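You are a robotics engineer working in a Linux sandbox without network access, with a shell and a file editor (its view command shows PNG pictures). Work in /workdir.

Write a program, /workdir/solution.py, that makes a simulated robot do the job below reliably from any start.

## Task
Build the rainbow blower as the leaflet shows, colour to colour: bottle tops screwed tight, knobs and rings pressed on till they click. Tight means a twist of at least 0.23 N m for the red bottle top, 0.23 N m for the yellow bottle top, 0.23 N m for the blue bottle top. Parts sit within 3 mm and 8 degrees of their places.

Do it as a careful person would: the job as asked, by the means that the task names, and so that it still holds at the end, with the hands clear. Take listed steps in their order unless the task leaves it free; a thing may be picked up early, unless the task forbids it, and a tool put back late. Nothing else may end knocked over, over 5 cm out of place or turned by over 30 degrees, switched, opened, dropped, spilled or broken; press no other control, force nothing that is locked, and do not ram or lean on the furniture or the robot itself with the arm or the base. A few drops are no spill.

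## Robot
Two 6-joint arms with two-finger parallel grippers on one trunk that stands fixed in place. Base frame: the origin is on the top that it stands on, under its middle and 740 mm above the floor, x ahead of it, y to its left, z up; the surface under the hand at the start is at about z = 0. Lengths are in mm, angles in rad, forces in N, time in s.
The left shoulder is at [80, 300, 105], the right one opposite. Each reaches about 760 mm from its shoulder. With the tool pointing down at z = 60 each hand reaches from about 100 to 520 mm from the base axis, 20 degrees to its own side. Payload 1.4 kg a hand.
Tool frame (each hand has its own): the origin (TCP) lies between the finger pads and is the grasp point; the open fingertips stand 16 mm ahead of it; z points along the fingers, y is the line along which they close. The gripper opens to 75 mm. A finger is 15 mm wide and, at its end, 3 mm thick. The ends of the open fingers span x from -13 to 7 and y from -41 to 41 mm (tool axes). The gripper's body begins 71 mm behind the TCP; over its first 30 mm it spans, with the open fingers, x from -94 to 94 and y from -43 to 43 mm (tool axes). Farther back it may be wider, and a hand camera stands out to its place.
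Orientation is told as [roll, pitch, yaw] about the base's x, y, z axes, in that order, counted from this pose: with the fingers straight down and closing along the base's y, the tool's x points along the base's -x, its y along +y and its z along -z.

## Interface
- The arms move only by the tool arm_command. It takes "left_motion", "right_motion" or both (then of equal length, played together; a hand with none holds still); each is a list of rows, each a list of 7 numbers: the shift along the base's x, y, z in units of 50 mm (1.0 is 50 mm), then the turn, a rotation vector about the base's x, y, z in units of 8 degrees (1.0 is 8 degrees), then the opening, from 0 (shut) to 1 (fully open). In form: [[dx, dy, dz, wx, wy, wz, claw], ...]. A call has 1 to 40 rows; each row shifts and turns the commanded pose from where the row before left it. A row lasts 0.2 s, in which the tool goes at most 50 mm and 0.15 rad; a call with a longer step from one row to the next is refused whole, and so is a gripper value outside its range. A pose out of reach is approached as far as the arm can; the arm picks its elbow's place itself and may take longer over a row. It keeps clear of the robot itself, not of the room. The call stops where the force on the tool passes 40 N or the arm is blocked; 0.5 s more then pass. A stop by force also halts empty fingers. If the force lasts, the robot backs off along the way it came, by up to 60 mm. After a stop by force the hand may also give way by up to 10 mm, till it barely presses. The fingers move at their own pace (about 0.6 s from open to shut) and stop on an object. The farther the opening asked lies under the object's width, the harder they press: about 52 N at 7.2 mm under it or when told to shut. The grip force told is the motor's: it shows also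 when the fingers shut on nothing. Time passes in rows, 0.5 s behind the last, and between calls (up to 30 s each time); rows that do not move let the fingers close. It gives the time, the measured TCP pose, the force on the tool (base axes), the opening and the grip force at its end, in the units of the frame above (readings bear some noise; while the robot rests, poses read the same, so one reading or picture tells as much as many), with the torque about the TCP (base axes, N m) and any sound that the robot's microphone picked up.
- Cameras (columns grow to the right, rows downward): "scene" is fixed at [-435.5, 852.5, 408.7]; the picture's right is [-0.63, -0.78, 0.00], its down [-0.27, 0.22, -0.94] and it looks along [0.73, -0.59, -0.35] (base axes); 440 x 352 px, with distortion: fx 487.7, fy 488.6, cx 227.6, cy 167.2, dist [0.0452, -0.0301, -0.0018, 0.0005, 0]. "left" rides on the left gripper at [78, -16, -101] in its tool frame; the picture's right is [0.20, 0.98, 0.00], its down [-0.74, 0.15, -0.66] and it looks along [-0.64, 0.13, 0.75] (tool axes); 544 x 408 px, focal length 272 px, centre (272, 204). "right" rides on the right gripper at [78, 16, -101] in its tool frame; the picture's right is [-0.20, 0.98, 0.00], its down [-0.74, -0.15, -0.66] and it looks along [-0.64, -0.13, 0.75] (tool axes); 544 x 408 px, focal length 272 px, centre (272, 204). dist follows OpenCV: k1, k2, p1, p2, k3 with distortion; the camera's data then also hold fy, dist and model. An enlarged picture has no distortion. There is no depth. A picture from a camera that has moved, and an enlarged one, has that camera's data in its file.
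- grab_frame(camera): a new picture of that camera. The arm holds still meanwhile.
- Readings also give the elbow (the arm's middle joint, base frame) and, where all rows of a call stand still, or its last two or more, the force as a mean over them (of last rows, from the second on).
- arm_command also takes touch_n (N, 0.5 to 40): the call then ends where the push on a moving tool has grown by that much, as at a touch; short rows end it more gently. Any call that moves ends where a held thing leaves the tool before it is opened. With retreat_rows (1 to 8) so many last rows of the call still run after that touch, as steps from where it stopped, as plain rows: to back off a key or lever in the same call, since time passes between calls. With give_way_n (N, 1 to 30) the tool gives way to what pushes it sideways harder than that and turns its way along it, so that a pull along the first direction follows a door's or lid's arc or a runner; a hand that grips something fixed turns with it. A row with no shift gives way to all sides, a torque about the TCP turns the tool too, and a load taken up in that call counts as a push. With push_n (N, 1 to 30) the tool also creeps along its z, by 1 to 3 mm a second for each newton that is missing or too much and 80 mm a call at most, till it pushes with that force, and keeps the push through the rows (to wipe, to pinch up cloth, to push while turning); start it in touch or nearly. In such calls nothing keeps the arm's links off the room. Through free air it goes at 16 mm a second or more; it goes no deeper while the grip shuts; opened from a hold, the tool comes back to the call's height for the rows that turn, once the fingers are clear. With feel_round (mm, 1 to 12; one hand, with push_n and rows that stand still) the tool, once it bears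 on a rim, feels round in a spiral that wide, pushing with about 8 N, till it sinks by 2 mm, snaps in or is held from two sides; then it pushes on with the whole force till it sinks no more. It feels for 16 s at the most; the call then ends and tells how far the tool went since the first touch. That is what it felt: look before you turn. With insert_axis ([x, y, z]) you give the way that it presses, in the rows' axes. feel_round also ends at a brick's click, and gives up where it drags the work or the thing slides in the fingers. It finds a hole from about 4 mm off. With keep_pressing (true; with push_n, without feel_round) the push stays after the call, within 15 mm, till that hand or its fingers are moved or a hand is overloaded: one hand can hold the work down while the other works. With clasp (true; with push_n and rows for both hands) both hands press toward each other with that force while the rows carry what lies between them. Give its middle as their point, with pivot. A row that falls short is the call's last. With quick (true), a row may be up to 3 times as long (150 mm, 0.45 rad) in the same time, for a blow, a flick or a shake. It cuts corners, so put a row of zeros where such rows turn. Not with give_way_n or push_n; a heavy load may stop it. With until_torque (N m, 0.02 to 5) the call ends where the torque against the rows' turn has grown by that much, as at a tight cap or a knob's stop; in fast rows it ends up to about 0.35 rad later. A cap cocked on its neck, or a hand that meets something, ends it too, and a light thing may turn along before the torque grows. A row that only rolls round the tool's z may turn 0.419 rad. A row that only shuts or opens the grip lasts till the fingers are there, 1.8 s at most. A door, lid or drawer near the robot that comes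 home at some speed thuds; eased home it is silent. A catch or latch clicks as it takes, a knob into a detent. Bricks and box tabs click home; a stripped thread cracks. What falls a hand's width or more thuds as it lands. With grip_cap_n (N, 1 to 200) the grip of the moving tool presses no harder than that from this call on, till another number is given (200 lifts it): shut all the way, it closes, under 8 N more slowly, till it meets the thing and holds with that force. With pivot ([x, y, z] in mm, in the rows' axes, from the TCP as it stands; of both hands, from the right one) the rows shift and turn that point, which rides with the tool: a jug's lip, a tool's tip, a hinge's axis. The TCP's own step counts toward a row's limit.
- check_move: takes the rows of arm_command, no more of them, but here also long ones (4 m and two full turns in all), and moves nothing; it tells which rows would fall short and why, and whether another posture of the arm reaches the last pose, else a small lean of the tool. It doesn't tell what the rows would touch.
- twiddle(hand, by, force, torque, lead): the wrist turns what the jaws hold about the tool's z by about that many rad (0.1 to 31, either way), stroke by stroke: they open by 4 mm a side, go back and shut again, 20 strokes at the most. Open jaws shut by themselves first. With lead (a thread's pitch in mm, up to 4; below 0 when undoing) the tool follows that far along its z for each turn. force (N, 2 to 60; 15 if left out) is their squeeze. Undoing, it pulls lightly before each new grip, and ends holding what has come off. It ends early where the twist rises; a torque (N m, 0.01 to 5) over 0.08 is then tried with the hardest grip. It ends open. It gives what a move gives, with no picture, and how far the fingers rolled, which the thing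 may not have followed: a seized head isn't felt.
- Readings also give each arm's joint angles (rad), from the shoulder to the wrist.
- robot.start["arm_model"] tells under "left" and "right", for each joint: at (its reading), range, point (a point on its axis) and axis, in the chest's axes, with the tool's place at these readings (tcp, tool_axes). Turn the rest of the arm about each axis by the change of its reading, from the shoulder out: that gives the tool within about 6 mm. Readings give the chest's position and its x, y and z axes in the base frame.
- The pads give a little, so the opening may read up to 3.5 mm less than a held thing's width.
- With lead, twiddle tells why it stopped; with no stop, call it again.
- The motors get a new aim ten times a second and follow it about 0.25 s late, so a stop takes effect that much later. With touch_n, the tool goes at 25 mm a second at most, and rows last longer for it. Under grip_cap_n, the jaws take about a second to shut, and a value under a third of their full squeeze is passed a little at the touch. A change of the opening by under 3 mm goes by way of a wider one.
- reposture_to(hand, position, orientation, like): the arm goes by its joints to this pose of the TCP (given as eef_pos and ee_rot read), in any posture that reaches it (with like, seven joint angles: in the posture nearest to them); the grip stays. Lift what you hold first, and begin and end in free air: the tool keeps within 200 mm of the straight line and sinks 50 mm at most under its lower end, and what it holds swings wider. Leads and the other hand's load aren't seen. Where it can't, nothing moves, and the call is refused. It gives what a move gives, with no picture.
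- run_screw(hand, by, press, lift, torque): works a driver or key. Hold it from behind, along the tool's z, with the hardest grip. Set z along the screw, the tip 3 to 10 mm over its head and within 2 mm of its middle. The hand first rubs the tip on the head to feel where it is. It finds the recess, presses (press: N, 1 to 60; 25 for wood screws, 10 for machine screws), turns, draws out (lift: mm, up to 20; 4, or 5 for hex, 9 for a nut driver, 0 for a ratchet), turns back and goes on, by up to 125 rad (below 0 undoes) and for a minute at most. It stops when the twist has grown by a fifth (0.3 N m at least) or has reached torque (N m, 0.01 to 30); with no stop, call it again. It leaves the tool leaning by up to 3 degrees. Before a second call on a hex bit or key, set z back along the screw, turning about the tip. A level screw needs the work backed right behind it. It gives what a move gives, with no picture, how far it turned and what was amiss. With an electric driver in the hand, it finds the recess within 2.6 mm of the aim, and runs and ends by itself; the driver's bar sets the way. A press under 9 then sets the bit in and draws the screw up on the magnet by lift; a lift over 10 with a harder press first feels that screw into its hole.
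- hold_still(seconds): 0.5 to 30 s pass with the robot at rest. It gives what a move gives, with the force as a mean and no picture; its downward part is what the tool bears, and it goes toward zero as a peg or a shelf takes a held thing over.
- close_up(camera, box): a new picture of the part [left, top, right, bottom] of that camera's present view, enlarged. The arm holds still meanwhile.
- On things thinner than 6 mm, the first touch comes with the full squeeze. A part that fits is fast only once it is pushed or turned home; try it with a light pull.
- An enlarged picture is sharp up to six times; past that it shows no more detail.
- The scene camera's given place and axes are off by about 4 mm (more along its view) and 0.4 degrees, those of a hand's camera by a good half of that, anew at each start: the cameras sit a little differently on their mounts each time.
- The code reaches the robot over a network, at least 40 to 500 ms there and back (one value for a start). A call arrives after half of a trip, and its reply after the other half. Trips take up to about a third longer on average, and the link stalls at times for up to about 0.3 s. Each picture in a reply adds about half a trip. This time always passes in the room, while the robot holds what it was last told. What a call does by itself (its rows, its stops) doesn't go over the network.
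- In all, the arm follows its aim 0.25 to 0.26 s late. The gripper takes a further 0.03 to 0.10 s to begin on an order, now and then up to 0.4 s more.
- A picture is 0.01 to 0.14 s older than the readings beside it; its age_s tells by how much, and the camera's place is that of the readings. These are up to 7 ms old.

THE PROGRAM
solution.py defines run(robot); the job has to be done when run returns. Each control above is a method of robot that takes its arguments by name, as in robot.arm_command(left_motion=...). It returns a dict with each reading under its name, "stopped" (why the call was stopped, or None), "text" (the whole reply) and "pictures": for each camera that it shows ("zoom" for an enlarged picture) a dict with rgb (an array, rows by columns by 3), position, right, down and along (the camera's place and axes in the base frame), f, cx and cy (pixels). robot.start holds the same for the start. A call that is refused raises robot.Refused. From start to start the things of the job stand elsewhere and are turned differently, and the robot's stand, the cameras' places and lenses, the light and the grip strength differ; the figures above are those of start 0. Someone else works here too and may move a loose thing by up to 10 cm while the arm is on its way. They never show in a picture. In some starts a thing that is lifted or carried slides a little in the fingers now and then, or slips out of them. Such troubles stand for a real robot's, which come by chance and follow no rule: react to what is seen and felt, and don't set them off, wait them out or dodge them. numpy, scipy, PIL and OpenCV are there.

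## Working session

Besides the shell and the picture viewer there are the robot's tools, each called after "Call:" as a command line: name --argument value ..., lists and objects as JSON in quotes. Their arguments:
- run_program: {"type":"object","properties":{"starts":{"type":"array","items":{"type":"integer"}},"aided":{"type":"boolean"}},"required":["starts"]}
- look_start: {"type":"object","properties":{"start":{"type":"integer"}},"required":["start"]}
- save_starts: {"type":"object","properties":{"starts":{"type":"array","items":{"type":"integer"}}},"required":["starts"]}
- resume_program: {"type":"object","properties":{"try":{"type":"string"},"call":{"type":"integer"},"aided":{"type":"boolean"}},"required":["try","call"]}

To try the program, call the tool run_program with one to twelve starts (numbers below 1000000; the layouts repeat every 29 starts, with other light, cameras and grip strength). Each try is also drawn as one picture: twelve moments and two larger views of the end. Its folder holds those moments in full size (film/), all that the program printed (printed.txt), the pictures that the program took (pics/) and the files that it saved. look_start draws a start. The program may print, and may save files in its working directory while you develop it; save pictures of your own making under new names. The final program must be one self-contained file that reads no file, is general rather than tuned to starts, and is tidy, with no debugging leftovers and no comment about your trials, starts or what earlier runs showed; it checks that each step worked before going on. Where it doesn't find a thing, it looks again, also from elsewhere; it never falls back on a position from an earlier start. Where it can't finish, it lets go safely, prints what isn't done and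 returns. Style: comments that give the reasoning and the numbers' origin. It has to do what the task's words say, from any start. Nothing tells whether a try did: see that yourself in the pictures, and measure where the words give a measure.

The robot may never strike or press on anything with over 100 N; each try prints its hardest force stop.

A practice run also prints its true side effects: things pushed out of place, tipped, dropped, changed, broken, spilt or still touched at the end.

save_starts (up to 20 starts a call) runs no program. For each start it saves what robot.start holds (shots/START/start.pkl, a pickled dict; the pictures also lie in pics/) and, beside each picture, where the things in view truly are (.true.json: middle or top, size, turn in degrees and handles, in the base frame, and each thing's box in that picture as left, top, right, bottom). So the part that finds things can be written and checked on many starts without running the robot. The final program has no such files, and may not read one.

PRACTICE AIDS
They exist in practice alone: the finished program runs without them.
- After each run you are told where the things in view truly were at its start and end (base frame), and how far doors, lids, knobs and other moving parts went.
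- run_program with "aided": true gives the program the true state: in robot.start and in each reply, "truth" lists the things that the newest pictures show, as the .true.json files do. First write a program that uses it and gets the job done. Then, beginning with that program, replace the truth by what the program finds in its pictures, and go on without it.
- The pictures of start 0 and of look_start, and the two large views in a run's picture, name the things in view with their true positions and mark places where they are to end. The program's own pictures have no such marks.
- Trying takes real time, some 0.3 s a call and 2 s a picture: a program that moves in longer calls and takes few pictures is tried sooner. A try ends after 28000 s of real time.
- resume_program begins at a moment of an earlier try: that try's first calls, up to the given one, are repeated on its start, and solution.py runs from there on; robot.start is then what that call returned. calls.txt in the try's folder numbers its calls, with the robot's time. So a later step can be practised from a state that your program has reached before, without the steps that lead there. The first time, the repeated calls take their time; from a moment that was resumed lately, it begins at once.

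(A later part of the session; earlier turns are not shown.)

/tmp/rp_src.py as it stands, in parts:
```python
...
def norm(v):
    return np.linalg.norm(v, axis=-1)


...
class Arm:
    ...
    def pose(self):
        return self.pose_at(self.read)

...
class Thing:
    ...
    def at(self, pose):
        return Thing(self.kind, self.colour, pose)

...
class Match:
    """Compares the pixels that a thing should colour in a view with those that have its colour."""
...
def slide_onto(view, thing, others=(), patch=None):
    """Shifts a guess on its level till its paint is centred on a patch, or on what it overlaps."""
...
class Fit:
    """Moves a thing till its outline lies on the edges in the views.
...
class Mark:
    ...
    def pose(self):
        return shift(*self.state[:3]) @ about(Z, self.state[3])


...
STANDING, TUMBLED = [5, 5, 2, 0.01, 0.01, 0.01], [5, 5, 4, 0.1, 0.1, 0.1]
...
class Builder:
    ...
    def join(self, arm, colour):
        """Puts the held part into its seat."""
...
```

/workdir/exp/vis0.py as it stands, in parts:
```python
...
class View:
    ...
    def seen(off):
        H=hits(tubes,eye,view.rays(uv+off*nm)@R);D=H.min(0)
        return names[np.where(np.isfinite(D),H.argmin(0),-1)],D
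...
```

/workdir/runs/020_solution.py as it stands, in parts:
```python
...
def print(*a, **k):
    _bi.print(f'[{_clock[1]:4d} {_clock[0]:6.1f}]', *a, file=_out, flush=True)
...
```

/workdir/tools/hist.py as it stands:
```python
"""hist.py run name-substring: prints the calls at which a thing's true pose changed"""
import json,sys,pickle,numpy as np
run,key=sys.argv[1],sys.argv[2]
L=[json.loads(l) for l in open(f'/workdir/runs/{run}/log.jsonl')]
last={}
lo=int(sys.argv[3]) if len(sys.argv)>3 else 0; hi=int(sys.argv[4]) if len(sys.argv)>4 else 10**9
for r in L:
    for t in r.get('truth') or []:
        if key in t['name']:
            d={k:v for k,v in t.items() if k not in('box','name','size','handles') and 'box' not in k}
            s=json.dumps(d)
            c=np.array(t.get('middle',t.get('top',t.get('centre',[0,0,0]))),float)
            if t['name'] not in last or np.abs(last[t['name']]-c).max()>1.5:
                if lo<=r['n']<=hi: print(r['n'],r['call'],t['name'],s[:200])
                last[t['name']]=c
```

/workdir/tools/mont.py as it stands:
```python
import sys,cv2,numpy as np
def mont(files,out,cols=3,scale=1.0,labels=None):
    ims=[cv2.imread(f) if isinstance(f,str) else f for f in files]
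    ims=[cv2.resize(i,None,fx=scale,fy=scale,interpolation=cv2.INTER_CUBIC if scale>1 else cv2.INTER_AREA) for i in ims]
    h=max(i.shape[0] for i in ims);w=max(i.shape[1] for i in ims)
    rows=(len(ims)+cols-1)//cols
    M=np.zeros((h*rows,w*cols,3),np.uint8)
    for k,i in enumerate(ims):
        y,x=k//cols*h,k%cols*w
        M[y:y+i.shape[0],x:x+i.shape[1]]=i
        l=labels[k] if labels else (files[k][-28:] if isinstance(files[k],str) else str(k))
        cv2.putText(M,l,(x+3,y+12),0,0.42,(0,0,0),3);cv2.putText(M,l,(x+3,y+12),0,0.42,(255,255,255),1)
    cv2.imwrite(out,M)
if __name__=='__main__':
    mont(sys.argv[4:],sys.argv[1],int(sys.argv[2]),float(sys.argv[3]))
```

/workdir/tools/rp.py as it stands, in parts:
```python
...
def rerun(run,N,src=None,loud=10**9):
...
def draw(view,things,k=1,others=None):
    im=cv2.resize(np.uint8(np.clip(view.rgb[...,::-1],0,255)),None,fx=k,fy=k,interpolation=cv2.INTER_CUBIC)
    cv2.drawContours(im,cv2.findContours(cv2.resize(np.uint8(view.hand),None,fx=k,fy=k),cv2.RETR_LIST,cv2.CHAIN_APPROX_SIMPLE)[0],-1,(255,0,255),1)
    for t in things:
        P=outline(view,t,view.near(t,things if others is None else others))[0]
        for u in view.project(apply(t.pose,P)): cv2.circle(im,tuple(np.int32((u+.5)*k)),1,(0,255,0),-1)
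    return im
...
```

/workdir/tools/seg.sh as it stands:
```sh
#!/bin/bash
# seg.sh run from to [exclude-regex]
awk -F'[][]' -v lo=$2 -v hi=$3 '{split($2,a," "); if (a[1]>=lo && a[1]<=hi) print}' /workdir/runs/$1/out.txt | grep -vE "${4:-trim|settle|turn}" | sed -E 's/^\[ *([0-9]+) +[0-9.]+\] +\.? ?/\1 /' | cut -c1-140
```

```bash
cd /workdir && grep -E " map " runs/020_start8/out.txt | cut -c1-700; python3 tools/hist.py 020_start8 "" 0 60 | awk '{ $2=""; print }' | sed -E 's/"(centre|yaw|tilt|foot_top_z)": //g' | sort -u -k2 | cut -c1-90 | head -30; tools/seg.sh 020_start8 160 240 "trim|settle|turn|lower" | head -70
```

```text
[  52   82.5]   . map 14 ['red clamp ring [424. 290.  -0.]', 'blue bottle top [530. 375.  -1.]', 'check valve [518. 189.  -0.]', 'check valve [ 72. 141.  -0.]', 'check valve [142. 364.  -0.]', 'blue clamp ring [270. 265.   0.]', 'yellow clamp ring [159. 134.  -0.]', 'red bottle top [ 505. -147.    0.]', 'red knob [ 467. -223.   -0.]', 'yellow knob [ 402. -166.   -0.]', 'red terry pad [162. -16.   0.]', 'blue knob [ 181. -102.   -0.]', 'yellow terry pad [ 254. -164.    0.]', 'blue terry pad [ 260. -317.    0.]']
1  air box {[300.0, 40.0, 23.0], -90.0, 0, [0.0, 46.0]}
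1  blue bottle top {[528.0, 374.0, 42.0], -175.0, 0, [0.0, 84.0]}
1  blue clamp ring {[269.0, 264.0, 11.0], 99.0, 0, [0.0, 21.0]}
1  blue tap knob {[182.0, -102.0, 10.0], -128.0, 0, [0.0, 20.0]}
1  blue terry pad {[262.0, -317.0, 7.0], 89.0, 0, [0.0, 13.0]}
1  check valve {[140.0, 364.0, 14.0], -131.0, 0, [0.0, 28.0]}
1  check valve {[518.0, 189.0, 14.0], 4.0, 0, [0.0, 28.0]}
1  check valve {[72.0, 140.0, 14.0], -112.0, 0, [0.0, 28.0]}
1  red bottle top {[505.0, -147.0, 42.0], 104.0, 0, [0.0, 84.0]}
1  red clamp ring {[424.0, 290.0, 11.0], 179.0, 0, [0.0, 21.0]}
1  red tap knob {[468.0, -223.0, 10.0], 45.0, 0, [0.0, 20.0]}
1  red terry pad {[162.0, -17.0, 7.0], 159.0, 0, [0.0, 13.0]}
1  yellow bottle top {[382.0, 157.0, 42.0], -163.0, 32, [-11.0, 95.0]}
1  yellow clamp ring {[159.0, 133.0, 11.0], -151.0, 0, [0.0, 21.0]}
1  yellow tap knob {[403.0, -166.0, 10.0], -151.0, 0, [0.0, 20.0]}
1  yellow terry pad {[255.0, -164.0, 7.0], -131.0, 0, [0.0, 13.0]}
165 box 0.95 306 [0.32, 0.05, 0.36, -0.03, -0.18, -0.08]
166 sight check valve 0.9 114 [-0.97, -0.38, -0.09, -0.15, 0.6, 0.0]
166 confirm [0.4, -0.87, -0.4] 0.79
166 STEP valve yellow
166 choose 4.96 left 8 [141.63, 363.98, -0.0] None
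169 sight check valve 0.0 0 [0.0, 0.0, 0.0, 0.0, 0.0, 0.0]
169 sight check valve 0.0 0 [0.0, 0.0, 0.0, 0.0, 0.0, 0.0]
169 TROUBLE yellow valve: the check valve is not where it was
169 peek right 119.56 [1.4, 0.48, 1.04, 1.27, -0.0, -1.22]
172 box 0.97 262 [-0.82, 1.41, 0.27, 0.37, -0.4, 0.37]
173 anyhow check valve [(1.65, 1, -9), (1.65, 2, -8), (1.19, 50, 11), (1.15, 50, 12), (0.97, 52, 23)] [[0.02, 0.02, 1.0], [152.33, 288.55, -
173 choose 5.17 left 8 [72.08, 140.56, -0.02] None
177 sight check valve 0.82 185 [1.43, -1.0, -0.42, 0.1, 0.14, -0.0]
180 sight check valve 0.78 167 [1.99, -1.05, -0.41, 0.13, 0.2, -0.0]
180 sight check valve 0.78 167 [1.98, -1.03, -0.37, 0.13, 0.19, -0.0]
182 gripped 12.7 [1.16, -0.36, 0.89]
186 sight check valve 0.95 111 [1.06, -0.3, -1.04, 0.09, -1.25, 0.0]
186 box 0.96 535 [0.88, -0.96, -0.09, -0.01, 0.02, -0.17]
186 off [-0.76, -2.08, 31.88] 1.74
193 sight check valve 0.95 111 [0.04, -0.01, 0.02, -0.27, -0.16, 0.0]
193 box 0.95 555 [-0.25, -0.41, -0.18, -0.1, -0.07, -0.02]
193 off [-0.72, 0.13, 18.62] 0.2
207 box 0.95 550 [0.45, 0.36, -0.01, -0.07, 0.03, 0.1]
208 sight check valve 0.95 147 [-0.46, -0.08, 0.02, 0.28, 0.85, 0.0]
208 confirm [0.12, -0.47, 0.03] 0.89
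208 STEP valve blue
208 choose 7.6 left 0 [152.33, 288.55, -8.6] None
211 sight check valve 0.92 199 [-3.44, -4.75, 3.57, 0.26, -0.38, 0.0]
218 TROUBLE blue valve: the left hand is held up short of its aim
218 choose 9.69 left 0 [152.33, 288.55, -8.6] None
221 sight check valve 0.86 181 [-4.21, -10.35, 2.19, 0.52, -0.75, 0.0]
228 TROUBLE blue valve: the left hand is held up short of its aim
228 choose 10.73 left 8 [152.33, 288.55, -8.6] None
231 sight check valve 0.0 0 [0.0, 0.0, 0.0, 0.0, 0.0, 0.0]
231 sight check valve 0.0 0 [0.0, 0.0, 0.0, 0.0, 0.0, 0.0]
231 TROUBLE blue valve: the check valve is not where it was
231 peek right 151.09 [1.4, 0.48, 1.04, 1.27, -0.0, -1.22]
234 box 0.97 260 [-0.29, 0.32, -0.22, 0.35, -0.39, -0.07]
235 anyhow check valve [(1.59, 2, -9), (1.18, 50, 11), (1.12, 50, 14), (0.95, 52, 22), (0.91, 12, -15)] [[0.02, 0.02, 1.0], [153.42, 288.96,
235 choose 13.35 left 0 [153.42, 288.96, -9.21] None
238 moved check valve [-5.06, -7.66, 8.38] 0.85 82
238 choose 14.07 left 15 [148.35, 281.3, -0.0] [[0.0, 0.0, 1.0], [180.0, -112.0, 0.0]]
```

```bash
cd /workdir && for a in "0 628 637" "11 636 645" "12 158 166" "12 447 455" "13 589 596" "19 704 713" "15 118 127" "6 84 96"; do set -- $a; echo "== $1"; tools/seg.sh 020_start$1 $2 $3 "trim|turn|peek|anyhow"; done
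```

```text
== 0
628 settle [1.06, 0.88, -5.52]
629 settle [-1.06, 0.54, -4.37]
630 settle [1.04, -0.75, 2.85]
632 sight yellow terry pad 0.5 53 [0.5, -1.26, 1.23, -1.19, -0.78, -0.0]
632 sight yellow terry pad 0.52 56 [1.56, -2.73, -0.63, -0.44, -0.13, -0.0]
632 TROUBLE yellow pad: the yellow terry pad is not where it was
635 box 0.82 121 [-1.22, 1.35, 0.06, 0.09, 0.03, -0.05]
636 choose 5.45 left 30 [420.85, -127.68, 1.45] None
== 11
637 sight red terry pad 0.9 96 [2.81, 0.24, 1.59, 1.75, -1.05, 0.0]
638 settle [1.35, -0.03, 1.13]
640 sight red terry pad 0.52 56 [4.36, 1.37, -0.86, 0.48, -0.22, 0.0]
640 sight red terry pad 0.52 56 [4.33, 1.34, -0.85, 0.47, -0.2, 0.0]
640 TROUBLE red pad: the red terry pad is not where it was
643 box 0.8 43 [0.06, -1.25, 1.15, -0.08, 0.3, 0.01]
644 choose 6.31 left 38 [264.93, -201.56, 1.24] None
== 12
158 box 0.86 249 [0.13, -0.47, 0.41, 0.1, -0.27, 0.02]
159 sight check valve 0.85 112 [-1.06, 0.06, 0.96, -0.01, 0.29, -0.0]
159 confirm [0.91, -0.1, 0.11] 0.57
159 STEP valve yellow
159 choose 4.96 right 22 [511.79, 12.36, 0.01] None
162 sight check valve 0.0 0 [35.95, 26.6, 0.13, -0.0, -0.0, -0.0]
162 sight check valve 0.28 44 [3.01, 4.31, -1.01, -0.03, 0.08, -0.0]
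162 TROUBLE yellow valve: the check valve is not where it was
164 box 0.0 0 [0.0, 0.0, 0.0, 0.0, 0.0, 0.0]
165 choose 5.09 left 22 [515.87, 17.76, -3.86] None
== 12
447 box 0.8 427 [0.87, -1.19, 0.19, -0.04, -0.04, -0.27]
448 sight yellow bottle top 1.0 140 [-0.11, -0.33, -0.74, -0.75, -0.0, 0.0]
448 confirm [0.08, 0.36, -0.93] 0.7
448 STEP bottle blue
448 choose 5.38 right 15 [532.84, -176.27, -0.71] None
451 sight blue bottle top 0.04 8 [51.11, 7.95, 0.32, -0.04, 0.01, 0.0]
451 sight blue bottle top 0.0 0 [0.0, 0.0, 0.0, 0.0, 0.0, 0.0]
451 TROUBLE blue bottle: the blue bottle top is not where it was
453 box 0.0 0 [0.0, 0.0, 0.0, 0.0, 0.0, 0.0]
454 choose 5.98 right 15 [534.02, -174.75, -0.46] None
== 13
589 sight blue bottle top 0.99 148 [-0.22, -0.23, -0.34, -1.03, 0.07, -0.0]
589 confirm [0.2, -0.23, -1.46] 1.1
589 STEP pad red
589 choose 5.2 right 30 [268.75, -396.63, -0.02] None
592 sight red terry pad 0.0 0 [0.0, 0.0, 0.0, 0.0, 0.0, 0.0]
592 sight red terry pad 0.0 0 [0.0, 0.0, 0.0, 0.0, 0.0, 0.0]
592 TROUBLE red pad: the red terry pad is not where it was
594 box 0.0 0 [0.0, 0.0, 0.0, 0.0, 0.0, 0.0]
595 choose 5.3 right 30 [258.5, -309.05, 1.21] None
== 19
704 sight red clamp ring 0.98 118 [0.76, -0.77, -0.54, 0.09, -0.01, 0.0]
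704 confirm [0.42, 0.5, -1.87] 0.18
704 STEP ring yellow
704 choose 5.31 right 15 [135.04, -34.35, 0.09] None
708 sight yellow clamp ring 0.0 0 [0.0, 0.0, 0.0, 0.0, 0.0, 0.0]
708 sight yellow clamp ring 0.0 0 [0.0, 0.0, 0.0, 0.0, 0.0, 0.0]
708 TROUBLE yellow ring: the yellow clamp ring is not where it was
711 box 0.92 123 [0.17, -1.97, 2.3, 0.07, -0.23, -0.16]
712 choose 6.12 right 30 [76.62, -78.06, -0.22] None
== 15
118 lower [-0.25, -0.02, 1.9] [0.9, -0.4, 1.4] 
119 lower [-0.25, -0.02, 1.9] [0.6, 0.2, 1.1] 
120 lower [-0.25, -0.02, 1.9] [0.3, -0.2, 1.7] 
123 regrip 2.14 left 15
124 TROUBLE red knob: the left arm has no free way
125 regrip 2.37 left 15
== 6
84 lower [13.0, 24.1, 0.22] [-2.4, 1.4, 11.8] 
85 lower [13.98, 26.52, -1.14] [-2.3, 1.4, 11.8] 
86 lower [15.78, 28.72, -2.4] [-2.7, 0.9, 12.4] 
87 lower [16.07, 29.04, -2.78] [-7.9, 2.3, 17.8] 
88 lower [16.06, 29.13, -2.96] [-9.3, 4.9, 22.0] 
92 box 0.94 158 [1.44, 1.09, 1.64, -0.21, -0.21, -0.06]
93 sight red knob 0.0 0 [-0.09, 0.4, -0.46, -0.47, -0.28, -0.0]
93 sight red knob 0.67 53 [1.09, 1.28, 8.2, -2.87, 0.75, -0.01]
93 sight red knob 0.38 32 [1.29, 1.68, 12.23, 0.3, -0.19, 0.01]
93 confirm [-1.1, 1.26, 7.12] 2.82
93 TROUBLE red knob: the red knob sits 7 mm and 3 degrees off
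94 choose 4.06 left 8 [291.1, 203.89, 40.2] None
```

```bash
cd /workdir && tools/seg.sh 020_start6 62 90 xx; python3 tools/hist.py 020_start6 "air box" 0 130 | cut -c1-120; echo; tools/seg.sh 020_start15 85 135 "trim|settle"; python3 tools/hist.py 020_start15 "red tap" 85 150 | cut -c1-120
```

```text
62 settle [0.25, -0.96, -2.55]
63 settle [-1.37, 1.85, -5.62]
64 settle [-0.26, -0.36, 3.08]
64 trim [-0.26, -0.36]
65 gripped 22.7 [2.11, -0.35, 2.26]
69 sight red knob 0.03 2 [0.17, 0.66, -1.02, 0.23, 0.01, 0.01]
69 sight red knob 0.42 29 [2.79, -1.52, 1.01, -7.24, -5.75, -0.05]
69 sight red knob 0.5 41 [1.23, 1.19, -0.27, 7.1, 9.53, 0.1]
69 sight red knob 0.11 9 [-1.48, -0.75, -2.5, -0.53, 0.36, 0.0]
69 sight red knob 1.0 66 [0.64, -1.04, 2.06, -0.49, -1.01, 0.0]
69 box 1.0 304 [2.51, -0.98, 1.89, -0.29, -0.3, -0.0]
69 off [-0.71, -2.78, 33.02] 0.58
70 settle [0.53, -0.08, 1.96]
70 trim [0.53, -0.08]
72 sight red knob 1.0 47 [0.22, -0.21, -0.06, -0.45, -0.11, 0.0]
72 box 0.96 281 [-0.29, -0.58, 1.28, -0.22, -0.25, -0.13]
72 off [-0.37, -0.28, 16.47] 0.63
73 settle [-0.15, 0.23, -0.99]
73 trim [-0.15, 0.23]
73 lower [0.24, 0.14, 15.98] [1.1, 0.5, 1.3] 
74 lower [1.26, 3.25, 15.28] [-0.4, 0.7, 3.5] 
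75 lower [3.02, 6.53, 15.19] [-1.3, 1.4, 4.3] 
76 lower [4.73, 9.79, 14.5] [-2.0, 1.1, 6.6] 
77 lower [5.02, 11.39, 6.65] [2.4, -0.1, 1.7] 
78 lower [5.13, 11.38, 3.74] [2.3, -0.1, 0.9] 
79 lower [5.14, 11.57, 1.02] [-0.9, 0.9, 4.4] 
80 lower [5.71, 13.28, 0.73] [0.1, 1.9, 6.3] 
81 lower [7.64, 15.18, 0.55] [-2.5, 1.1, 8.8] 
81 lower [7.51, 15.04, 1.29] [-2.5, 1.1, 8.8] 
82 lower [8.61, 17.05, 1.34] [-1.0, 1.7, 8.7] 
83 lower [10.65, 21.27, 0.47] [-2.7, 1.0, 11.4] 
84 lower [13.0, 24.1, 0.22] [-2.4, 1.4, 11.8] 
85 lower [13.98, 26.52, -1.14] [-2.3, 1.4, 11.8] 
86 lower [15.78, 28.72, -2.4] [-2.7, 0.9, 12.4] 
87 lower [16.07, 29.04, -2.78] [-7.9, 2.3, 17.8] 
88 lower [16.06, 29.13, -2.96] [-9.3, 4.9, 22.0] 
1 arm_command air box {"centre": [326.0, 100.0, 23.0], "yaw": -88.0, "tilt": 0, "foot_top_z": [0.0, 46.0]}

85 lower [-0.28, -0.04, 2.61] [0.6, 0.3, 0.6] 
86 lower [-0.28, -0.04, 2.51] [-0.5, -0.1, 1.3] 
87 lower [-0.28, 0.06, 2.51] [-0.4, -0.6, 2.1] 
88 lower [-0.28, 0.06, 2.51] [0.0, -0.8, 1.5] 
89 lower [-0.28, 0.06, 2.51] [-0.6, -0.9, 1.8] 
90 lower [-0.28, 0.06, 2.51] [0.2, -1.2, 1.2] 
91 lower [-0.38, 0.06, 2.51] [-0.2, 0.5, 0.4] 
92 lower [-0.38, 0.06, 2.51] [0.1, 0.6, 1.4] 
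93 lower [-0.38, 0.06, 2.51] [-0.4, 0.2, 1.6] 
94 lower [-0.38, 0.06, 2.51] [0.5, -0.8, 1.6] 
95 lower [-0.38, 0.06, 2.51] [-0.7, -0.7, 0.9] 
96 lower [-0.38, 0.06, 2.51] [-0.5, -0.3, 0.5] 
97 lower [-0.38, 0.06, 2.51] [0.0, -0.8, 0.8] 
98 lower [-0.38, 0.06, 2.51] [0.1, -0.3, 1.4] 
99 lower [-0.38, 0.06, 2.51] [-0.8, -0.4, 1.6] 
100 lower [-0.38, 0.06, 2.51] [0.1, -0.3, 1.1] 
101 lower [-0.26, -0.02, 2.0] [0.3, 0.2, 1.6] 
102 lower [-0.26, -0.02, 2.0] [0.0, -0.6, 0.6] 
103 lower [-0.26, -0.02, 2.0] [0.2, -0.2, 0.8] 
104 lower [-0.26, -0.02, 2.0] [0.6, -0.1, 2.0] 
105 lower [-0.26, -0.02, 2.0] [-0.3, 0.1, 1.7] 
106 lower [-0.26, -0.02, 2.0] [-0.7, -1.1, 1.6] 
107 lower [-0.26, -0.02, 2.0] [0.7, -0.8, 1.2] 
108 lower [-0.26, -0.02, 2.0] [1.1, -0.3, 1.6] 
109 lower [-0.26, -0.02, 2.0] [0.5, -0.6, 1.2] 
110 lower [-0.26, -0.02, 2.0] [-0.1, -0.5, 1.8] 
111 lower [-0.26, -0.02, 2.0] [0.4, -0.3, 0.2] 
112 lower [-0.26, -0.02, 2.0] [-0.1, -0.5, 1.6] 
113 lower [-0.26, -0.02, 2.0] [-0.9, -0.2, 1.0] 
114 lower [-0.26, -0.02, 2.0] [-0.5, 0.0, 1.0] 
115 lower [-0.26, -0.02, 2.0] [-0.1, -0.4, 0.9] 
116 lower [-0.25, -0.02, 1.9] [-0.2, -0.9, 0.3] 
117 lower [-0.25, -0.02, 1.9] [-0.9, -0.5, 0.6] 
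118 lower [-0.25, -0.02, 1.9] [0.9, -0.4, 1.4] 
119 lower [-0.25, -0.02, 1.9] [0.6, 0.2, 1.1] 
120 lower [-0.25, -0.02, 1.9] [0.3, -0.2, 1.7] 
123 regrip 2.14 left 15
124 TROUBLE red knob: the left arm has no free way
125 regrip 2.37 left 15
128 box 0.94 297 [-2.11, -2.58, 0.5, -0.1, -0.16, -0.42]
129 sight red knob 0.89 127 [-0.24, 0.44, 2.43, 0.17, 0.31, -0.0]
131 box 0.96 272 [0.23, 0.12, 0.38, -0.11, -0.07, 0.01]
132 sight red knob 0.84 122 [-0.29, 0.54, 2.32, -0.05, 0.24, -0.0]
134 gripped 22.9 [0.89, 0.47, -0.6]
134 lower [-0.84, 0.26, 1.1] [0.2, -1.1, 0.7] 
135 lower [-1.03, -0.13, 0.1] [-0.7, 0.2, 4.7] snap
```

```bash
cd /workdir && grep -H "felt" runs/020_start*/out.txt | sed -E 's/runs.020_start//; s/.out.txt//' | cut -c1-130; grep -H -A4 "felt" runs/020_start*/out.txt | grep -v "felt\|lower\|_opening\|elbow\|joint\|grip" | head -20 | cut -c1-250; python3 - <<'EOF'
import json,glob
for f in sorted(glob.glob('/workdir/runs/020_start*/log.jsonl')):
    for l in open(f):
        r=json.loads(l)
        if 'feel_round' in r['args']: print(f[18:26],r['n'],'|'.join(x for x in r['text'].split('\n') if not x.startswith(('left_','right_','time','chest')))[:260])
EOF
```

```text
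0:[  83  143.4]   . felt [0.58, -0.45, 1.49] [-2.3, -1.4, -1.1] snap stopped in row 2 (left hand): it sank and bears again, or is 
0:[ 697  991.5]   . felt [-0.83, 1.01, 79.78] [-2.5, -0.6, 8.6]  None , 0.0, 1.831, 1.482, 1.58, 0.016]
1:[ 601  811.6]   . felt [-0.87, -0.09, 80.52] [1.2, -0.8, 11.4]  None  0.0, 1.531, 1.105, 1.58, 0.024]
11:[  74  128.9]   . felt [-7.2, 5.54, 12.44] [-2.1, -1.9, 9.4]  None 424, 0.466, 1.354, -0.206]
11:[ 670  941.0]   . felt [2.73, 9.84, 84.02] [-4.4, 0.3, 11.1]  None  1.836, 1.494, 1.574, -0.005]
11:[ 689  975.3]   . felt [0.53, 1.37, 82.35] [-6.3, 3.0, 11.6]  None , 1.834, 1.494, 1.574, -0.003]
12:[ 608  970.5]   . felt [-0.07, 1.21, 79.42] [-2.4, -1.2, 10.8]  None 101, 1.068, 1.546, -0.014]
12:[ 740 1153.9]   . felt [-0.44, 6.64, 80.77] [0.4, 0.5, 1.7]  stopped in row 2 (left hand): it sank and bears again, or is held 
13:[ 621  863.9]   . felt [0.57, 2.89, 80.19] [-2.3, -3.7, 10.0]  None 0.0, 1.121, 0.963, 1.524, -0.086]
13:[ 648  898.8]   . felt [1.88, 0.92, 82.15] [0.3, 0.3, -0.2]  stopped in row 2 (right hand): it sank and bears again, or is held
15:[ 713 1189.0]   . felt [-3.22, -1.63, 79.36] [-0.5, -2.9, 12.6]  None 62, 0.826, 1.384, -0.145]
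4:[ 159  213.5]   . felt [0.78, 3.35, -1.18] [0.0, -0.1, 0.3]  stopped in row 2 (left hand): it sank and bears again, or is held f
8:[  84  138.4]   . felt [1.09, -1.62, 1.91] [-0.8, -0.2, -0.3] snap stopped in row 2 (right hand): it sank and bears again, or is
8:[ 109  164.3]   . felt [1.89, -0.36, 1.65] [1.3, 0.8, 0.7] snap stopped in row 2 (right hand): it sank and bears again, or is he
runs/020_start0/out.txt-the left tool went since the first touch: [0.0, -0.2, -0.8]
runs/020_start0/out.txt-chest position: [-0.1, -0.0, 104.9]
runs/020_start0/out.txt-chest axes: [[1.0, 0.0, 0.0], [0.0, 1.0, 0.0], [0.0, 0.0, 1.0]]
runs/020_start0/out.txt-heard: snap
--
runs/020_start0/out.txt-the left tool went since the first touch: [-0.1, -0.6, -5.1]
runs/020_start0/out.txt-chest position: [-0.1, -0.0, 104.9]
--
runs/020_start1/out.txt-the right tool went since the first touch: [-0.6, 0.0, -5.0]
runs/020_start1/out.txt-chest position: [0.1, -0.1, 105.0]
--
runs/020_start11/out.txt-the right tool went since the first touch: [0.3, -0.1, -1.1]
runs/020_start11/out.txt-chest position: [0.0, 0.1, 104.9]
--
runs/020_start11/out.txt-the left tool went since the first touch: [0.5, -0.6, -1.6]
runs/020_start11/out.txt-chest position: [0.0, 0.1, 104.9]
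--
runs/020_start11/out.txt-the left tool went since the first touch: [0.0, 0.4, -4.0]
runs/020_start11/out.txt-chest position: [0.0, 0.1, 104.9]
--
start0/l 83 left joints allow a turn about the tool's z of: [2.269, -2.269]|the left tool went since the first touch: [0.0, -0.2, -0.8]|heard: snap|stopped in row 2 (left hand): it sank and bears again, or is held from two sides; the commanded pose is now the measured one
start0/l 697 left joints allow a turn about the tool's z of: [2.094, -2.094]|the left tool went since the first touch: [-0.1, -0.6, -5.1]
start1/l 601 right joints allow a turn about the tool's z of: [2.094, -2.094]|the right tool went since the first touch: [-0.6, 0.0, -5.0]
start11/ 74 right joints allow a turn about the tool's z of: [2.269, -1.745]|the right tool went since the first touch: [0.3, -0.1, -1.1]
start11/ 670 left joints allow a turn about the tool's z of: [2.094, -2.269]|the left tool went since the first touch: [0.5, -0.6, -1.6]
start11/ 689 left joints allow a turn about the tool's z of: [2.094, -2.269]|the left tool went since the first touch: [0.0, 0.4, -4.0]
start12/ 608 right joints allow a turn about the tool's z of: [2.269, -2.269]|the right tool went since the first touch: [-0.2, -1.4, -5.8]
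start12/ 740 left joints allow a turn about the tool's z of: [1.92, -2.269]|the left tool went since the first touch: [0.5, -1.2, -11.7]|stopped in row 2 (left hand): it sank and bears again, or is held from two sides; the commanded pose is now the measured one
start13/ 621 right joints allow a turn about the tool's z of: [2.094, -1.92]|the right tool went since the first touch: [0.3, -0.3, -5.5]
start13/ 648 right joints allow a turn about the tool's z of: [2.269, -1.92]|the right tool went since the first touch: [-0.8, -2.0, -4.6]|stopped in row 2 (right hand): it sank and bears again, or is held from two sides; the commanded pose is now the measured one
start15/ 713 right joints allow a turn about the tool's z of: [2.269, -1.92]|the right tool went since the first touch: [-0.6, -0.5, -5.2]
start4/l 159 left joints allow a turn about the tool's z of: [2.094, -2.094]|the left tool went since the first touch: [3.9, -2.4, -13.1]|stopped in row 2 (left hand): it sank and bears again, or is held from two sides; the commanded pose is now the measured one
start8/l 84 right joints allow a turn about the tool's z of: [2.269, -1.92]|the right tool went since the first touch: [-0.4, -0.8, -11.7]|heard: snap|stopped in row 2 (right hand): it sank and bears again, or is held from two sides; the commanded pose is now the measured
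start8/l 109 right joints allow a turn about the tool's z of: [2.094, -2.094]|the right tool went since the first touch: [-0.4, -1.4, -12.6]|heard: snap|stopped in row 2 (right hand): it sank and bears again, or is held from two sides; the commanded pose is now the measure
```

```bash
cd /workdir && cat > /tmp/d2.py <<'EOF'
exec(open('/workdir/tools/rp.py').read())
ims=[];labs=[]
for rn,N,key in (('020_start0',632,'yellow terry pad'),('020_start11',640,'red terry pad'),('020_start12',162,'check valve'),('020_start12',451,'blue bottle top')):
  B0=rerun(rn,N-2); 
  arm=min(B0.world.arms,key=lambda a:a.pose[2,3])
  part=min([p for p in B0.world.parts if str(p)==key],key=lambda p:norm(p.place-arm.pose[:3,3])); pose=part.pose
  B=rerun(rn,N)
  for n in (N-1,N):
    v=B.seen[n];t=Thing(part.kind,part.colour,pose)
    if n==N: f=Fit([v],t,[],STANDING,(8,4,2,1));print(f.support,f.count)
    else: 
        s=t.at(t.pose);print(key,Match(v,t).score,slide_onto(v,s).score,s.place-t.place)
    ims.append(draw(v,[t]));labs.append(f'{rn} {n}')
mont(ims,'/workdir/view/a.png',4,0.75,labs)
EOF
python3 /tmp/d2.py | grep -v TROUBLE
```

```text
yellow terry pad 0.8747795414462081 0.8864468864468864 [ 1.72 -2.76  0.  ]
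0.5233644859813084 56
red terry pad 0.8214285714285714 0.8797327394209354 [ 4.27  0.97 -0.  ]
0.5233644859813084 56
check valve 0.10282131661442007 0.5122950819672131 [35.92 25.22 -0.  ]
0.275 44
blue bottle top 0.19786729857819904 0.3501786625829505 [50.97  8.13 -0.  ]
0.0 0
```

View /workdir/view/a.png

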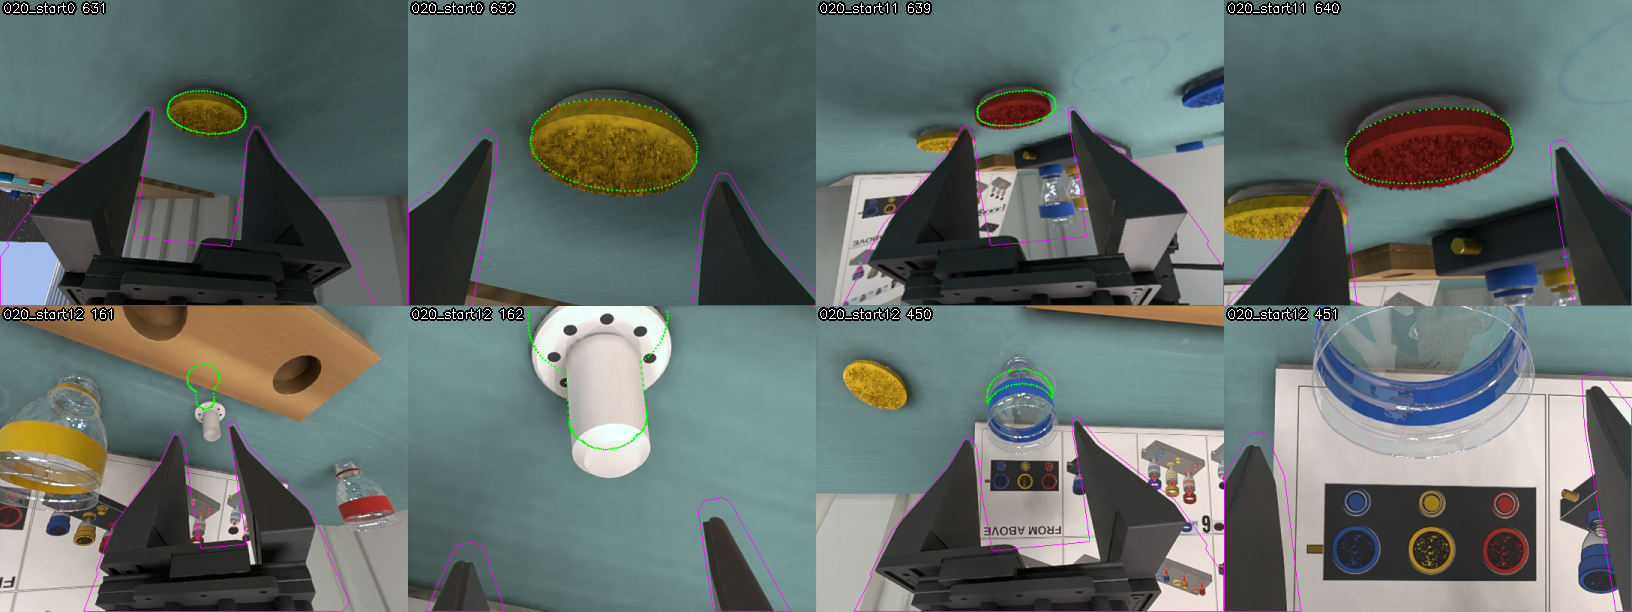

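```bash
cd /workdir && python3 - <<'EOF'
import json,glob
for f in sorted(glob.glob('runs/*/log.jsonl')):
    L=[json.loads(l) for l in open(f)]
    grips=sum(1 for r in L if 'grip_cap_n' in r.get('args',{}))
    ev=[(r['n'],r['stopped'][:70]) for r in L if r.get('stopped') and 'left the tool' in r['stopped']]
    th=[(r['n'],r['heard']) for r in L if r.get('heard') and 'snap' not in str(r['heard'])]
    if grips or ev: print(f[5:-10],len(L),grips,ev,th[:5])
EOF
```

```text
012_start0 224 4 [] []
012_start10 140 2 [] []
012_start12 227 4 [] []
013_start10 123 2 [] []
013_start12 209 2 [] []
013_start3 79 1 [] []
014_start10 220 4 [(151, 'stopped in row 6 (right hand): the held thing left the tool; the comma')] []
014_start12 254 4 [] []
014_start3 237 4 [(170, 'stopped in row 1 (right hand): the held thing left the tool; the comma')] []
016_start10 3114 31 [] []
016_start12 165 4 [] []
020_start0 794 25 [] []
020_start1 722 25 [] []
020_start11 834 28 [] []
020_start12 767 24 [] []
020_start13 774 27 [] []
020_start15 865 28 [] []
020_start19 775 26 [] []
020_start21 117 2 [] []
020_start3 140 2 [] []
020_start4 519 17 [] []
020_start6 567 18 [] []
020_start8 541 16 [] []
```

```bash
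cd /workdir; for a in "014_start10 145 160" "014_start3 165 180"; do set -- $a; echo == $1; tools/seg.sh $1 $2 $3 "trim|settle" | head -14; python3 tools/hist.py $1 "" $2 $3 | cut -c1-130 | head -8; done; git -C /workdir status 2>&1 | head -1; cat tools/sub.py; cat tools/fake.py
```

```text
== 014_start10
145    TRUE box [225.0, -76.0, 23.0] 141.0
145    TRUE red bottle top [292.0, -160.0, 80.0] 0 [38.0, 122.0] 136.0
146 sight red bottle top 0.7 0.0 0 [-17.66, 26.99, 0.0]
149 regrip [33.0, -0.8, -9.4] -141 [0.7, 0.4, 0.4] [-0.03, -0.08, 0.01]  
150 pressed [33.6, -2.7, -10.8] -141 [1.7, 1.3, 10.8] [-0.43, 0.08, -0.04]  
151 turn 418 [49.0, -28.0, -11.1] -161 [0.4, -0.1, 0.1] [-0.06, 0.03, 0.03] stopped in row 6 (right hand): the held thing left the tool; the
152    TRUE box [226.0, -76.0, 23.0] 141.0
152    TRUE red bottle top [293.0, -160.0, 80.0] 0 [38.0, 122.0] 135.0
153 eased [48.4, -28.8, -10.5] -161 [0.0, 0.6, 1.0] [-0.01, 0.01, 0.0]  
156    TRUE box [226.0, -76.0, 23.0] 141.0
156    TRUE red bottle top [293.0, -160.0, 80.0] 0 [38.0, 122.0] 135.0
156 red terry pad 4.0888973682276255 right 8 [ 408. -434.    0.]
159 sight red terry pad 0.98 1.0 107 [3.17, -2.09, 0.53]
145 grab_frame check valve {"centre": [470.0, 95.0, 14.0], "yaw": -86.0, "tilt": 0, "foot_top_z": [0.0, 28.0]}
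145 grab_frame check valve {"centre": [109.0, 114.0, 14.0], "yaw": 70.0, "tilt": 0, "foot_top_z": [0.0, 28.0]}
145 grab_frame check valve {"centre": [293.0, -160.0, 46.0], "yaw": -154.0, "tilt": 0, "foot_top_z": [32.0, 60.0]}
146 close_up check valve {"centre": [470.0, 95.0, 14.0], "yaw": -86.0, "tilt": 0, "foot_top_z": [0.0, 28.0]}
146 close_up check valve {"centre": [109.0, 114.0, 14.0], "yaw": 70.0, "tilt": 0, "foot_top_z": [0.0, 28.0]}
146 close_up check valve {"centre": [293.0, -160.0, 46.0], "yaw": -154.0, "tilt": 0, "foot_top_z": [32.0, 60.0]}
147 arm_command check valve {"centre": [470.0, 95.0, 14.0], "yaw": -86.0, "tilt": 0, "foot_top_z": [0.0, 28.0]}
147 arm_command check valve {"centre": [109.0, 114.0, 14.0], "yaw": 70.0, "tilt": 0, "foot_top_z": [0.0, 28.0]}
== 014_start3
167 regrip [-15.2, -26.6, -14.5] 98 [-1.7, 0.0, 1.5] [-0.03, -0.15, 0.02]  
168 pressed [-15.5, -26.5, -15.3] 98 [-0.6, 2.4, 10.8] [-0.33, -0.12, -0.03]  
169 turn 621 [-32.2, -34.5, -19.2] 89 [-3.3, 3.4, 1.4] [-0.11, -0.18, -0.04]  
170 turn 631 [-35.6, -37.3, -19.0] 89 [0.0, 0.3, 0.0] [0.04, 0.03, -0.01] stopped in row 1 (right hand): the held thing left the tool; the c
171    TRUE box [311.0, -148.0, 23.0] -98.0
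171    TRUE yellow bottle top [334.0, -141.0, 78.0] 0 [36.0, 120.0] 167.0
172 eased [-35.0, -36.6, -19.1] 89 [0.4, 0.4, 0.2] [0.01, 0.04, 0.0]  
175    TRUE box [311.0, -148.0, 23.0] -98.0
175    TRUE yellow bottle top [334.0, -141.0, 78.0] 0 [36.0, 120.0] 167.0
175 yellow terry pad 4.077751915383916 right 15 [ 353. -379.   -0.]
178 sight yellow terry pad 0.97 0.95 102 [2.13, -1.19, 0.93]
165 arm_command check valve {"centre": [333.0, -141.0, 46.0], "yaw": 113.0, "tilt": 0, "foot_top_z": [32.0, 60.0]}
165 arm_command check valve {"centre": [216.0, 154.0, 14.0], "yaw": 164.0, "tilt": 0, "foot_top_z": [0.0, 28.0]}
165 arm_command check valve {"centre": [213.0, 238.0, 14.0], "yaw": 105.0, "tilt": 0, "foot_top_z": [0.0, 28.0]}
166 arm_command check valve {"centre": [333.0, -141.0, 46.0], "yaw": 113.0, "tilt": 0, "foot_top_z": [32.0, 60.0]}
166 arm_command check valve {"centre": [216.0, 154.0, 14.0], "yaw": 164.0, "tilt": 0, "foot_top_z": [0.0, 28.0]}
166 arm_command check valve {"centre": [213.0, 238.0, 14.0], "yaw": 105.0, "tilt": 0, "foot_top_z": [0.0, 28.0]}
167 arm_command check valve {"centre": [334.0, -141.0, 46.0], "yaw": 113.0, "tilt": 0, "foot_top_z": [32.0, 60.0]}
167 arm_command check valve {"centre": [216.0, 154.0, 14.0], "yaw": 164.0, "tilt": 0, "foot_top_z": [0.0, 28.0]}
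bash: line 164: git: command not found
def sub(p,*pairs):
    p='/workdir/'+p;s=open(p).read()
    for a,b in zip(pairs[::2],pairs[1::2]):
        assert s.count(a)==1,(p,a,s.count(a))
        s=s.replace(a,b)
    open(p,'w').write(s)
"""Crude offline stand-in for crash-testing the logic: python3 tools/fake.py START [drop-chance] [move-chance] [seed]"""
exec(open('/workdir/tools/lib.py').read())
import time,copy
from scipy.spatial.transform import Rotation as Ro
st=sys.argv[1];DROP=float(sys.argv[2]) if len(sys.argv)>2 else 0;MOVE=float(sys.argv[3]) if len(sys.argv)>3 else 0
rng=np.random.default_rng(int(sys.argv[4]) if len(sys.argv)>4 else 0)
d=sorted(glob.glob(f'/workdir/runs/011_start{st}'))[0];S,L=load_run(d)
T=[]
for t in truth_things(all_truth(S,L)):
    if hasattr(t,'t') and t.t['tilt']>5: t.pose=t.lying(t.t['tilt']*DEG,rng.uniform(0,6.3),np.r_[t.t['centre'][:2],0])
    if not any(u.kind==t.kind and norm(u.place-t.place)<9 for u in T): T.append(t)
BOX=[t for t in T if t.kind=='box'][0]
for t in T: t.turn=0;t.on=None
RGB={0:(200,45,40),1:(215,175,35),2:(45,85,165),3:(215,215,215),DULL:(65,62,68),UNSURE:(130,135,130)}
find_mount=lambda *a:None
class R:
    class Refused(Exception): pass
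    def __init__(s):
        s.start=copy.deepcopy(S);s.A={k:Arm(s,k) for k in FOOT};s.n=0
        s.cmd={k:hand_pose(k,a.read) for k,a in s.A.items()};s.hand=dict(s.cmd);s.q={k:a.read for k,a in s.A.items()};s.open={k:75. for k in FOOT};s.held={k:None for k in FOOT};s.F={k:0 for k in FOOT};s.Tq={k:0 for k in FOOT}
        for k in FOOT: s.start['pictures'][k]=s.render(k)
    def render(s,k,box=(0,0,544,408)):
        cam=s.hand[k]@s.A[k].told_mount;z=544/(box[2]-box[0]);f=272*z;c=(np.array([272,204])-box[:2])*z
        px=np.dstack(np.meshgrid(np.arange(544)+.5,np.arange(408)+.5));rays=np.dstack([(px-c)/f,np.ones((408,544))])@cam[:3,:3].T;eye=cam[:3,3]
        g=eye+rays*(-eye[2]/np.minimum(rays[...,2:],-1e-3));im=np.where(((g[...,0]>-30)&(g[...,0]<720)&(abs(g[...,1])<720))[...,None],(95,118,118),(90,70,60)).astype(np.float32);D=np.full((408,544),np.inf)
        for t in T:
            C=apply(inverse(cam)@t.pose,np.array([(x,y,h) for x in(-t.radius,t.radius) for y in(-t.radius,t.radius) for h in(0,t.tubes[:,5].max())]))
            if C[:,2].max()<10: continue
            u=C[:,:2]/np.maximum(C[:,2:],5)*f+c;lo=np.int32(np.clip(u.min(0),0,[544,408]));hi=np.int32(np.clip(u.max(0)+1,0,[544,408]));sl=np.s_[lo[1]:hi[1],lo[0]:hi[0]]
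            if (hi<=lo).any(): continue
            q=t
            if t.kind=='bottle': q=t.at(t.pose);q.tubes=np.vstack([q.tubes,(0,0,*COLLAR,t.colour)]) if tilt(t.pose)>1 else q.tubes
            r,col=q.meet(eye,rays[sl].reshape(-1,3));r=r.reshape(D[sl].shape);col=col.reshape(r.shape);m=r<D[sl];D[sl][m]=r[m]
            if t.kind=='valve': col[:]=3
            for cc,v in RGB.items(): im[sl][m&(col==cc)]=v
        return dict(rgb=np.uint8(cv2.GaussianBlur(im,(0,0),.7)),position=eye.tolist(),right=cam[:3,0].tolist(),down=cam[:3,1].tolist(),along=cam[:3,2].tolist(),f=f,cx=c[0],cy=c[1])
    def grab_frame(s,camera): s.n+=1;return dict(pictures={camera:s.render(camera)})
    def close_up(s,camera,box): s.n+=1;return dict(pictures={'zoom':s.render(camera,box)})
    def floor(s,t,pose):
        if t.on is not None: return BOX_TOP+SEATS[t.kind].rest-(min(t.turn,725)/120 if t.kind=='bottle' else 0)
        return -t.at(shift(z=-pose[2,3])@pose).lowest
    def arm_command(s,**kw):
        s.n+=1;k='left' if 'left_motion' in kw else 'right';stop=None;heard=None;rows=np.array(kw[k+'_motion']);assert 1<=len(rows)<=40
        for row in rows:
            assert norm(row[:3])<=1.0001 and norm(row[3:6])*8*DEG<=.1501,row
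            old=s.hand[k];s.cmd[k]=nudge(s.cmd[k],row[:6]*np.repeat([50,8*DEG],3));qc=joints_for(k,s.cmd[k]);s.q[k]=np.clip(s.q[k],qc-FRICTION_LAG,qc+FRICTION_LAG);h=hand_pose(k,s.q[k]);t=s.held[k];s.F[k]=s.Tq[k]=0;s.side=[0,0]
            if t is None:
                s.open[k]=row[6]*75
                if row[6]==0:
                    for u in T:
                        g=inverse(h)@u.pose
                        if u.kind!='box' and norm(apply(g,np.c_[np.zeros((9,2)),np.linspace(0,BULK[u.kind][1],9)])-PINCH).min()<7 and (u.on is None or not any(w.on==u.on and KINDS.index(w.kind)>KINDS.index(u.kind) for w in T if w.on)):
                            s.held[k]=u;s.g=shift(y=-g[1,3])@g;s.open[k]=GRIPS[u.kind].width-1
            elif row[6]>0: s.held[k]=None;s.open[k]=row[6]*75;t.pose=shift(z=s.floor(t,t.pose)-t.place[2])@t.pose
            else:
                p=h@s.g;was=t.on;t.on=None
                for c in COLOURS:
                    o=(inverse(BOX.pose@seat_for(t.kind,c,0))@p)[:3,3]
                    if o[2]<SEATS[t.kind].rim and norm(o[:2])<(9 if was else 2.5):
                        if not was: print('FAKE in',o.round(1))
                        t.on=(t.kind=='knob',c);fix=-BOX.pose[:3,:2]@o[:2];h=shift(*fix)@h;p=h@s.g;s.side=3*fix[:2]
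                pen=max(0,s.floor(t,p)-p[2,3]);h=shift(z=pen)@h;s.F[k]=.85*pen
                if t.on and pen>0:
                    if t.kind=='bottle': t.turn-=gap(old,h)[5]/DEG;s.Tq[k]=.05+max(0,t.turn-720)*.05
                    elif t.kind in CLICKING and s.F[k]>5 and not t.turn: t.turn=1;heard='snap'
                t.pose=h@s.g
                if norm(row[:3])>.3 and t.lowest>25 and t.on is None and rng.random()<DROP:
                    for _ in range(99):
                        pl=np.r_[t.place[:2]+rng.normal(0,35,2),0];b=abs(apply(inverse(BOX.pose),pl)-BOX_MIDDLE)
                        if (b[0]>185 or b[1]>110) and all(norm((u.middle-pl)[:2])>80 for u in T if u is not t and u is not BOX): break
                    t.pose=t.lying({'bottle':90,'valve':rng.choice([0,104]),'knob':rng.choice([0,90])}.get(t.kind,0)*DEG,rng.uniform(0,6.3),pl);print('FAKE drop',t,t.place.round(),round(tilt(t.pose)/DEG))
                    s.held[k]=None;s.open[k]=0;stop=f'stopped in row 1 ({k} hand): the held thing left the tool';s.hand[k]=s.cmd[k]=h;break
            s.hand[k]=h
        if s.n>60 and len(rows)>8 and rng.random()<MOVE:
            t=min((u for u in T if u.on is None and u not in s.held.values() and (u.kind!='box' or rng.random()<.5)),key=lambda u:norm(u.place-s.hand[k][:3,3]))
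            for _ in range(99):
                m=shift(*rng.uniform(-70,70,2));c=(m@t.pose)[:3,3];B=m@BOX.pose if t is BOX else BOX.pose;free=[u for u in T if u.kind!='box' and u.on is None]
                if all((abs(apply(inverse(B),c if u is t else u.place)-BOX_MIDDLE)[:2]>[165,90]).any() for u in free) and (t is BOX or all(norm((u.place-c)[:2])>70 for u in free if u is not t)) and 100<c[0]<540:
                    for u in [t]+[u for u in T if t is BOX and u.on]: u.pose=m@u.pose
                    print('FAKE move',t,m[:2,3].round());break
        r=dict(stopped=stop,heard=heard,text='')
        for k in FOOT: r.update({k+'_eef_pos':s.hand[k][:3,3].tolist(),k+'_ee_rot':Ro.from_matrix(s.hand[k][:3,:3]).as_euler('xyz').tolist(),k+'_opening':s.open[k],k+'_force':[*s.side,s.F[k]],k+'_torque':[0,0,s.Tq[k]]})
        return r
r=R();print([f'{t} {t.place.round()}' for t in T]);t0=time.time();_n=note
def note(*a):
    if a[0] not in('peek','trim','settle','lower','turn','sight','box','off','gripped','map','mount'): _n(r.n,round(time.time()-t0),*a)
import os
if os.environ.get('FROM'):
    _survey=Builder.survey
    def survey(b):
        _survey(b);b.search()
        for kind in KINDS[:int(os.environ['FROM'])]:
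            for c in COLOURS:
                for L_,own in((b.world.parts,1),(T,0)):
                    p=[p for p in L_ if p.kind==kind and p.colour in(c,WHITE) and p.seat is None][0];p.seat=seat_for(kind,c,SEATS[kind].home);p.fast=True
                    p.pose=(b.world.box if own else BOX).pose@p.seat;p.on=(kind=='knob',c)
    Builder.survey=survey
if os.environ.get('DBG'):
    _sb=World.sight_box;_s=World.sight;VV=[]
    def sb(w,view,*a,**k):
        p=_sb(w,view,*a,**k);h=r.hand[view.arm.side]@inverse(view.hand_pose)
        if p is not None and view.arm.held: c=view.arm.held.colour%3;print('   seat err',(inverse(BOX.pose@seat_for('pad',c,87))@h@p@seat_for('pad',c,87))[:3,3].round(1),(gap(BOX.pose,h@p)[3:]/DEG).round(1));VV.append(draw(view,[w.box.at(p)]+[t for t in w.things[1:] if t.fast]))
        return p
    def si(w,view,part,*a):
        p=_s(w,view,part,*a);h=r.hand[view.arm.side]@inverse(view.hand_pose);t=r.held[view.arm.side]
        if p is not None and t: print('   part err',(BOX.pose[:3,:3].T@gap(t.pose,h@p)[:3]).round(1),round(tilt(inverse(t.pose)@h@p)/DEG,1))
        return p
    World.sight_box=sb;World.sight=si
run(r)
if os.environ.get('DBG'): mont(VV[:6],'view/a.png',3,1)
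print(r.n,time.time()-t0)
```

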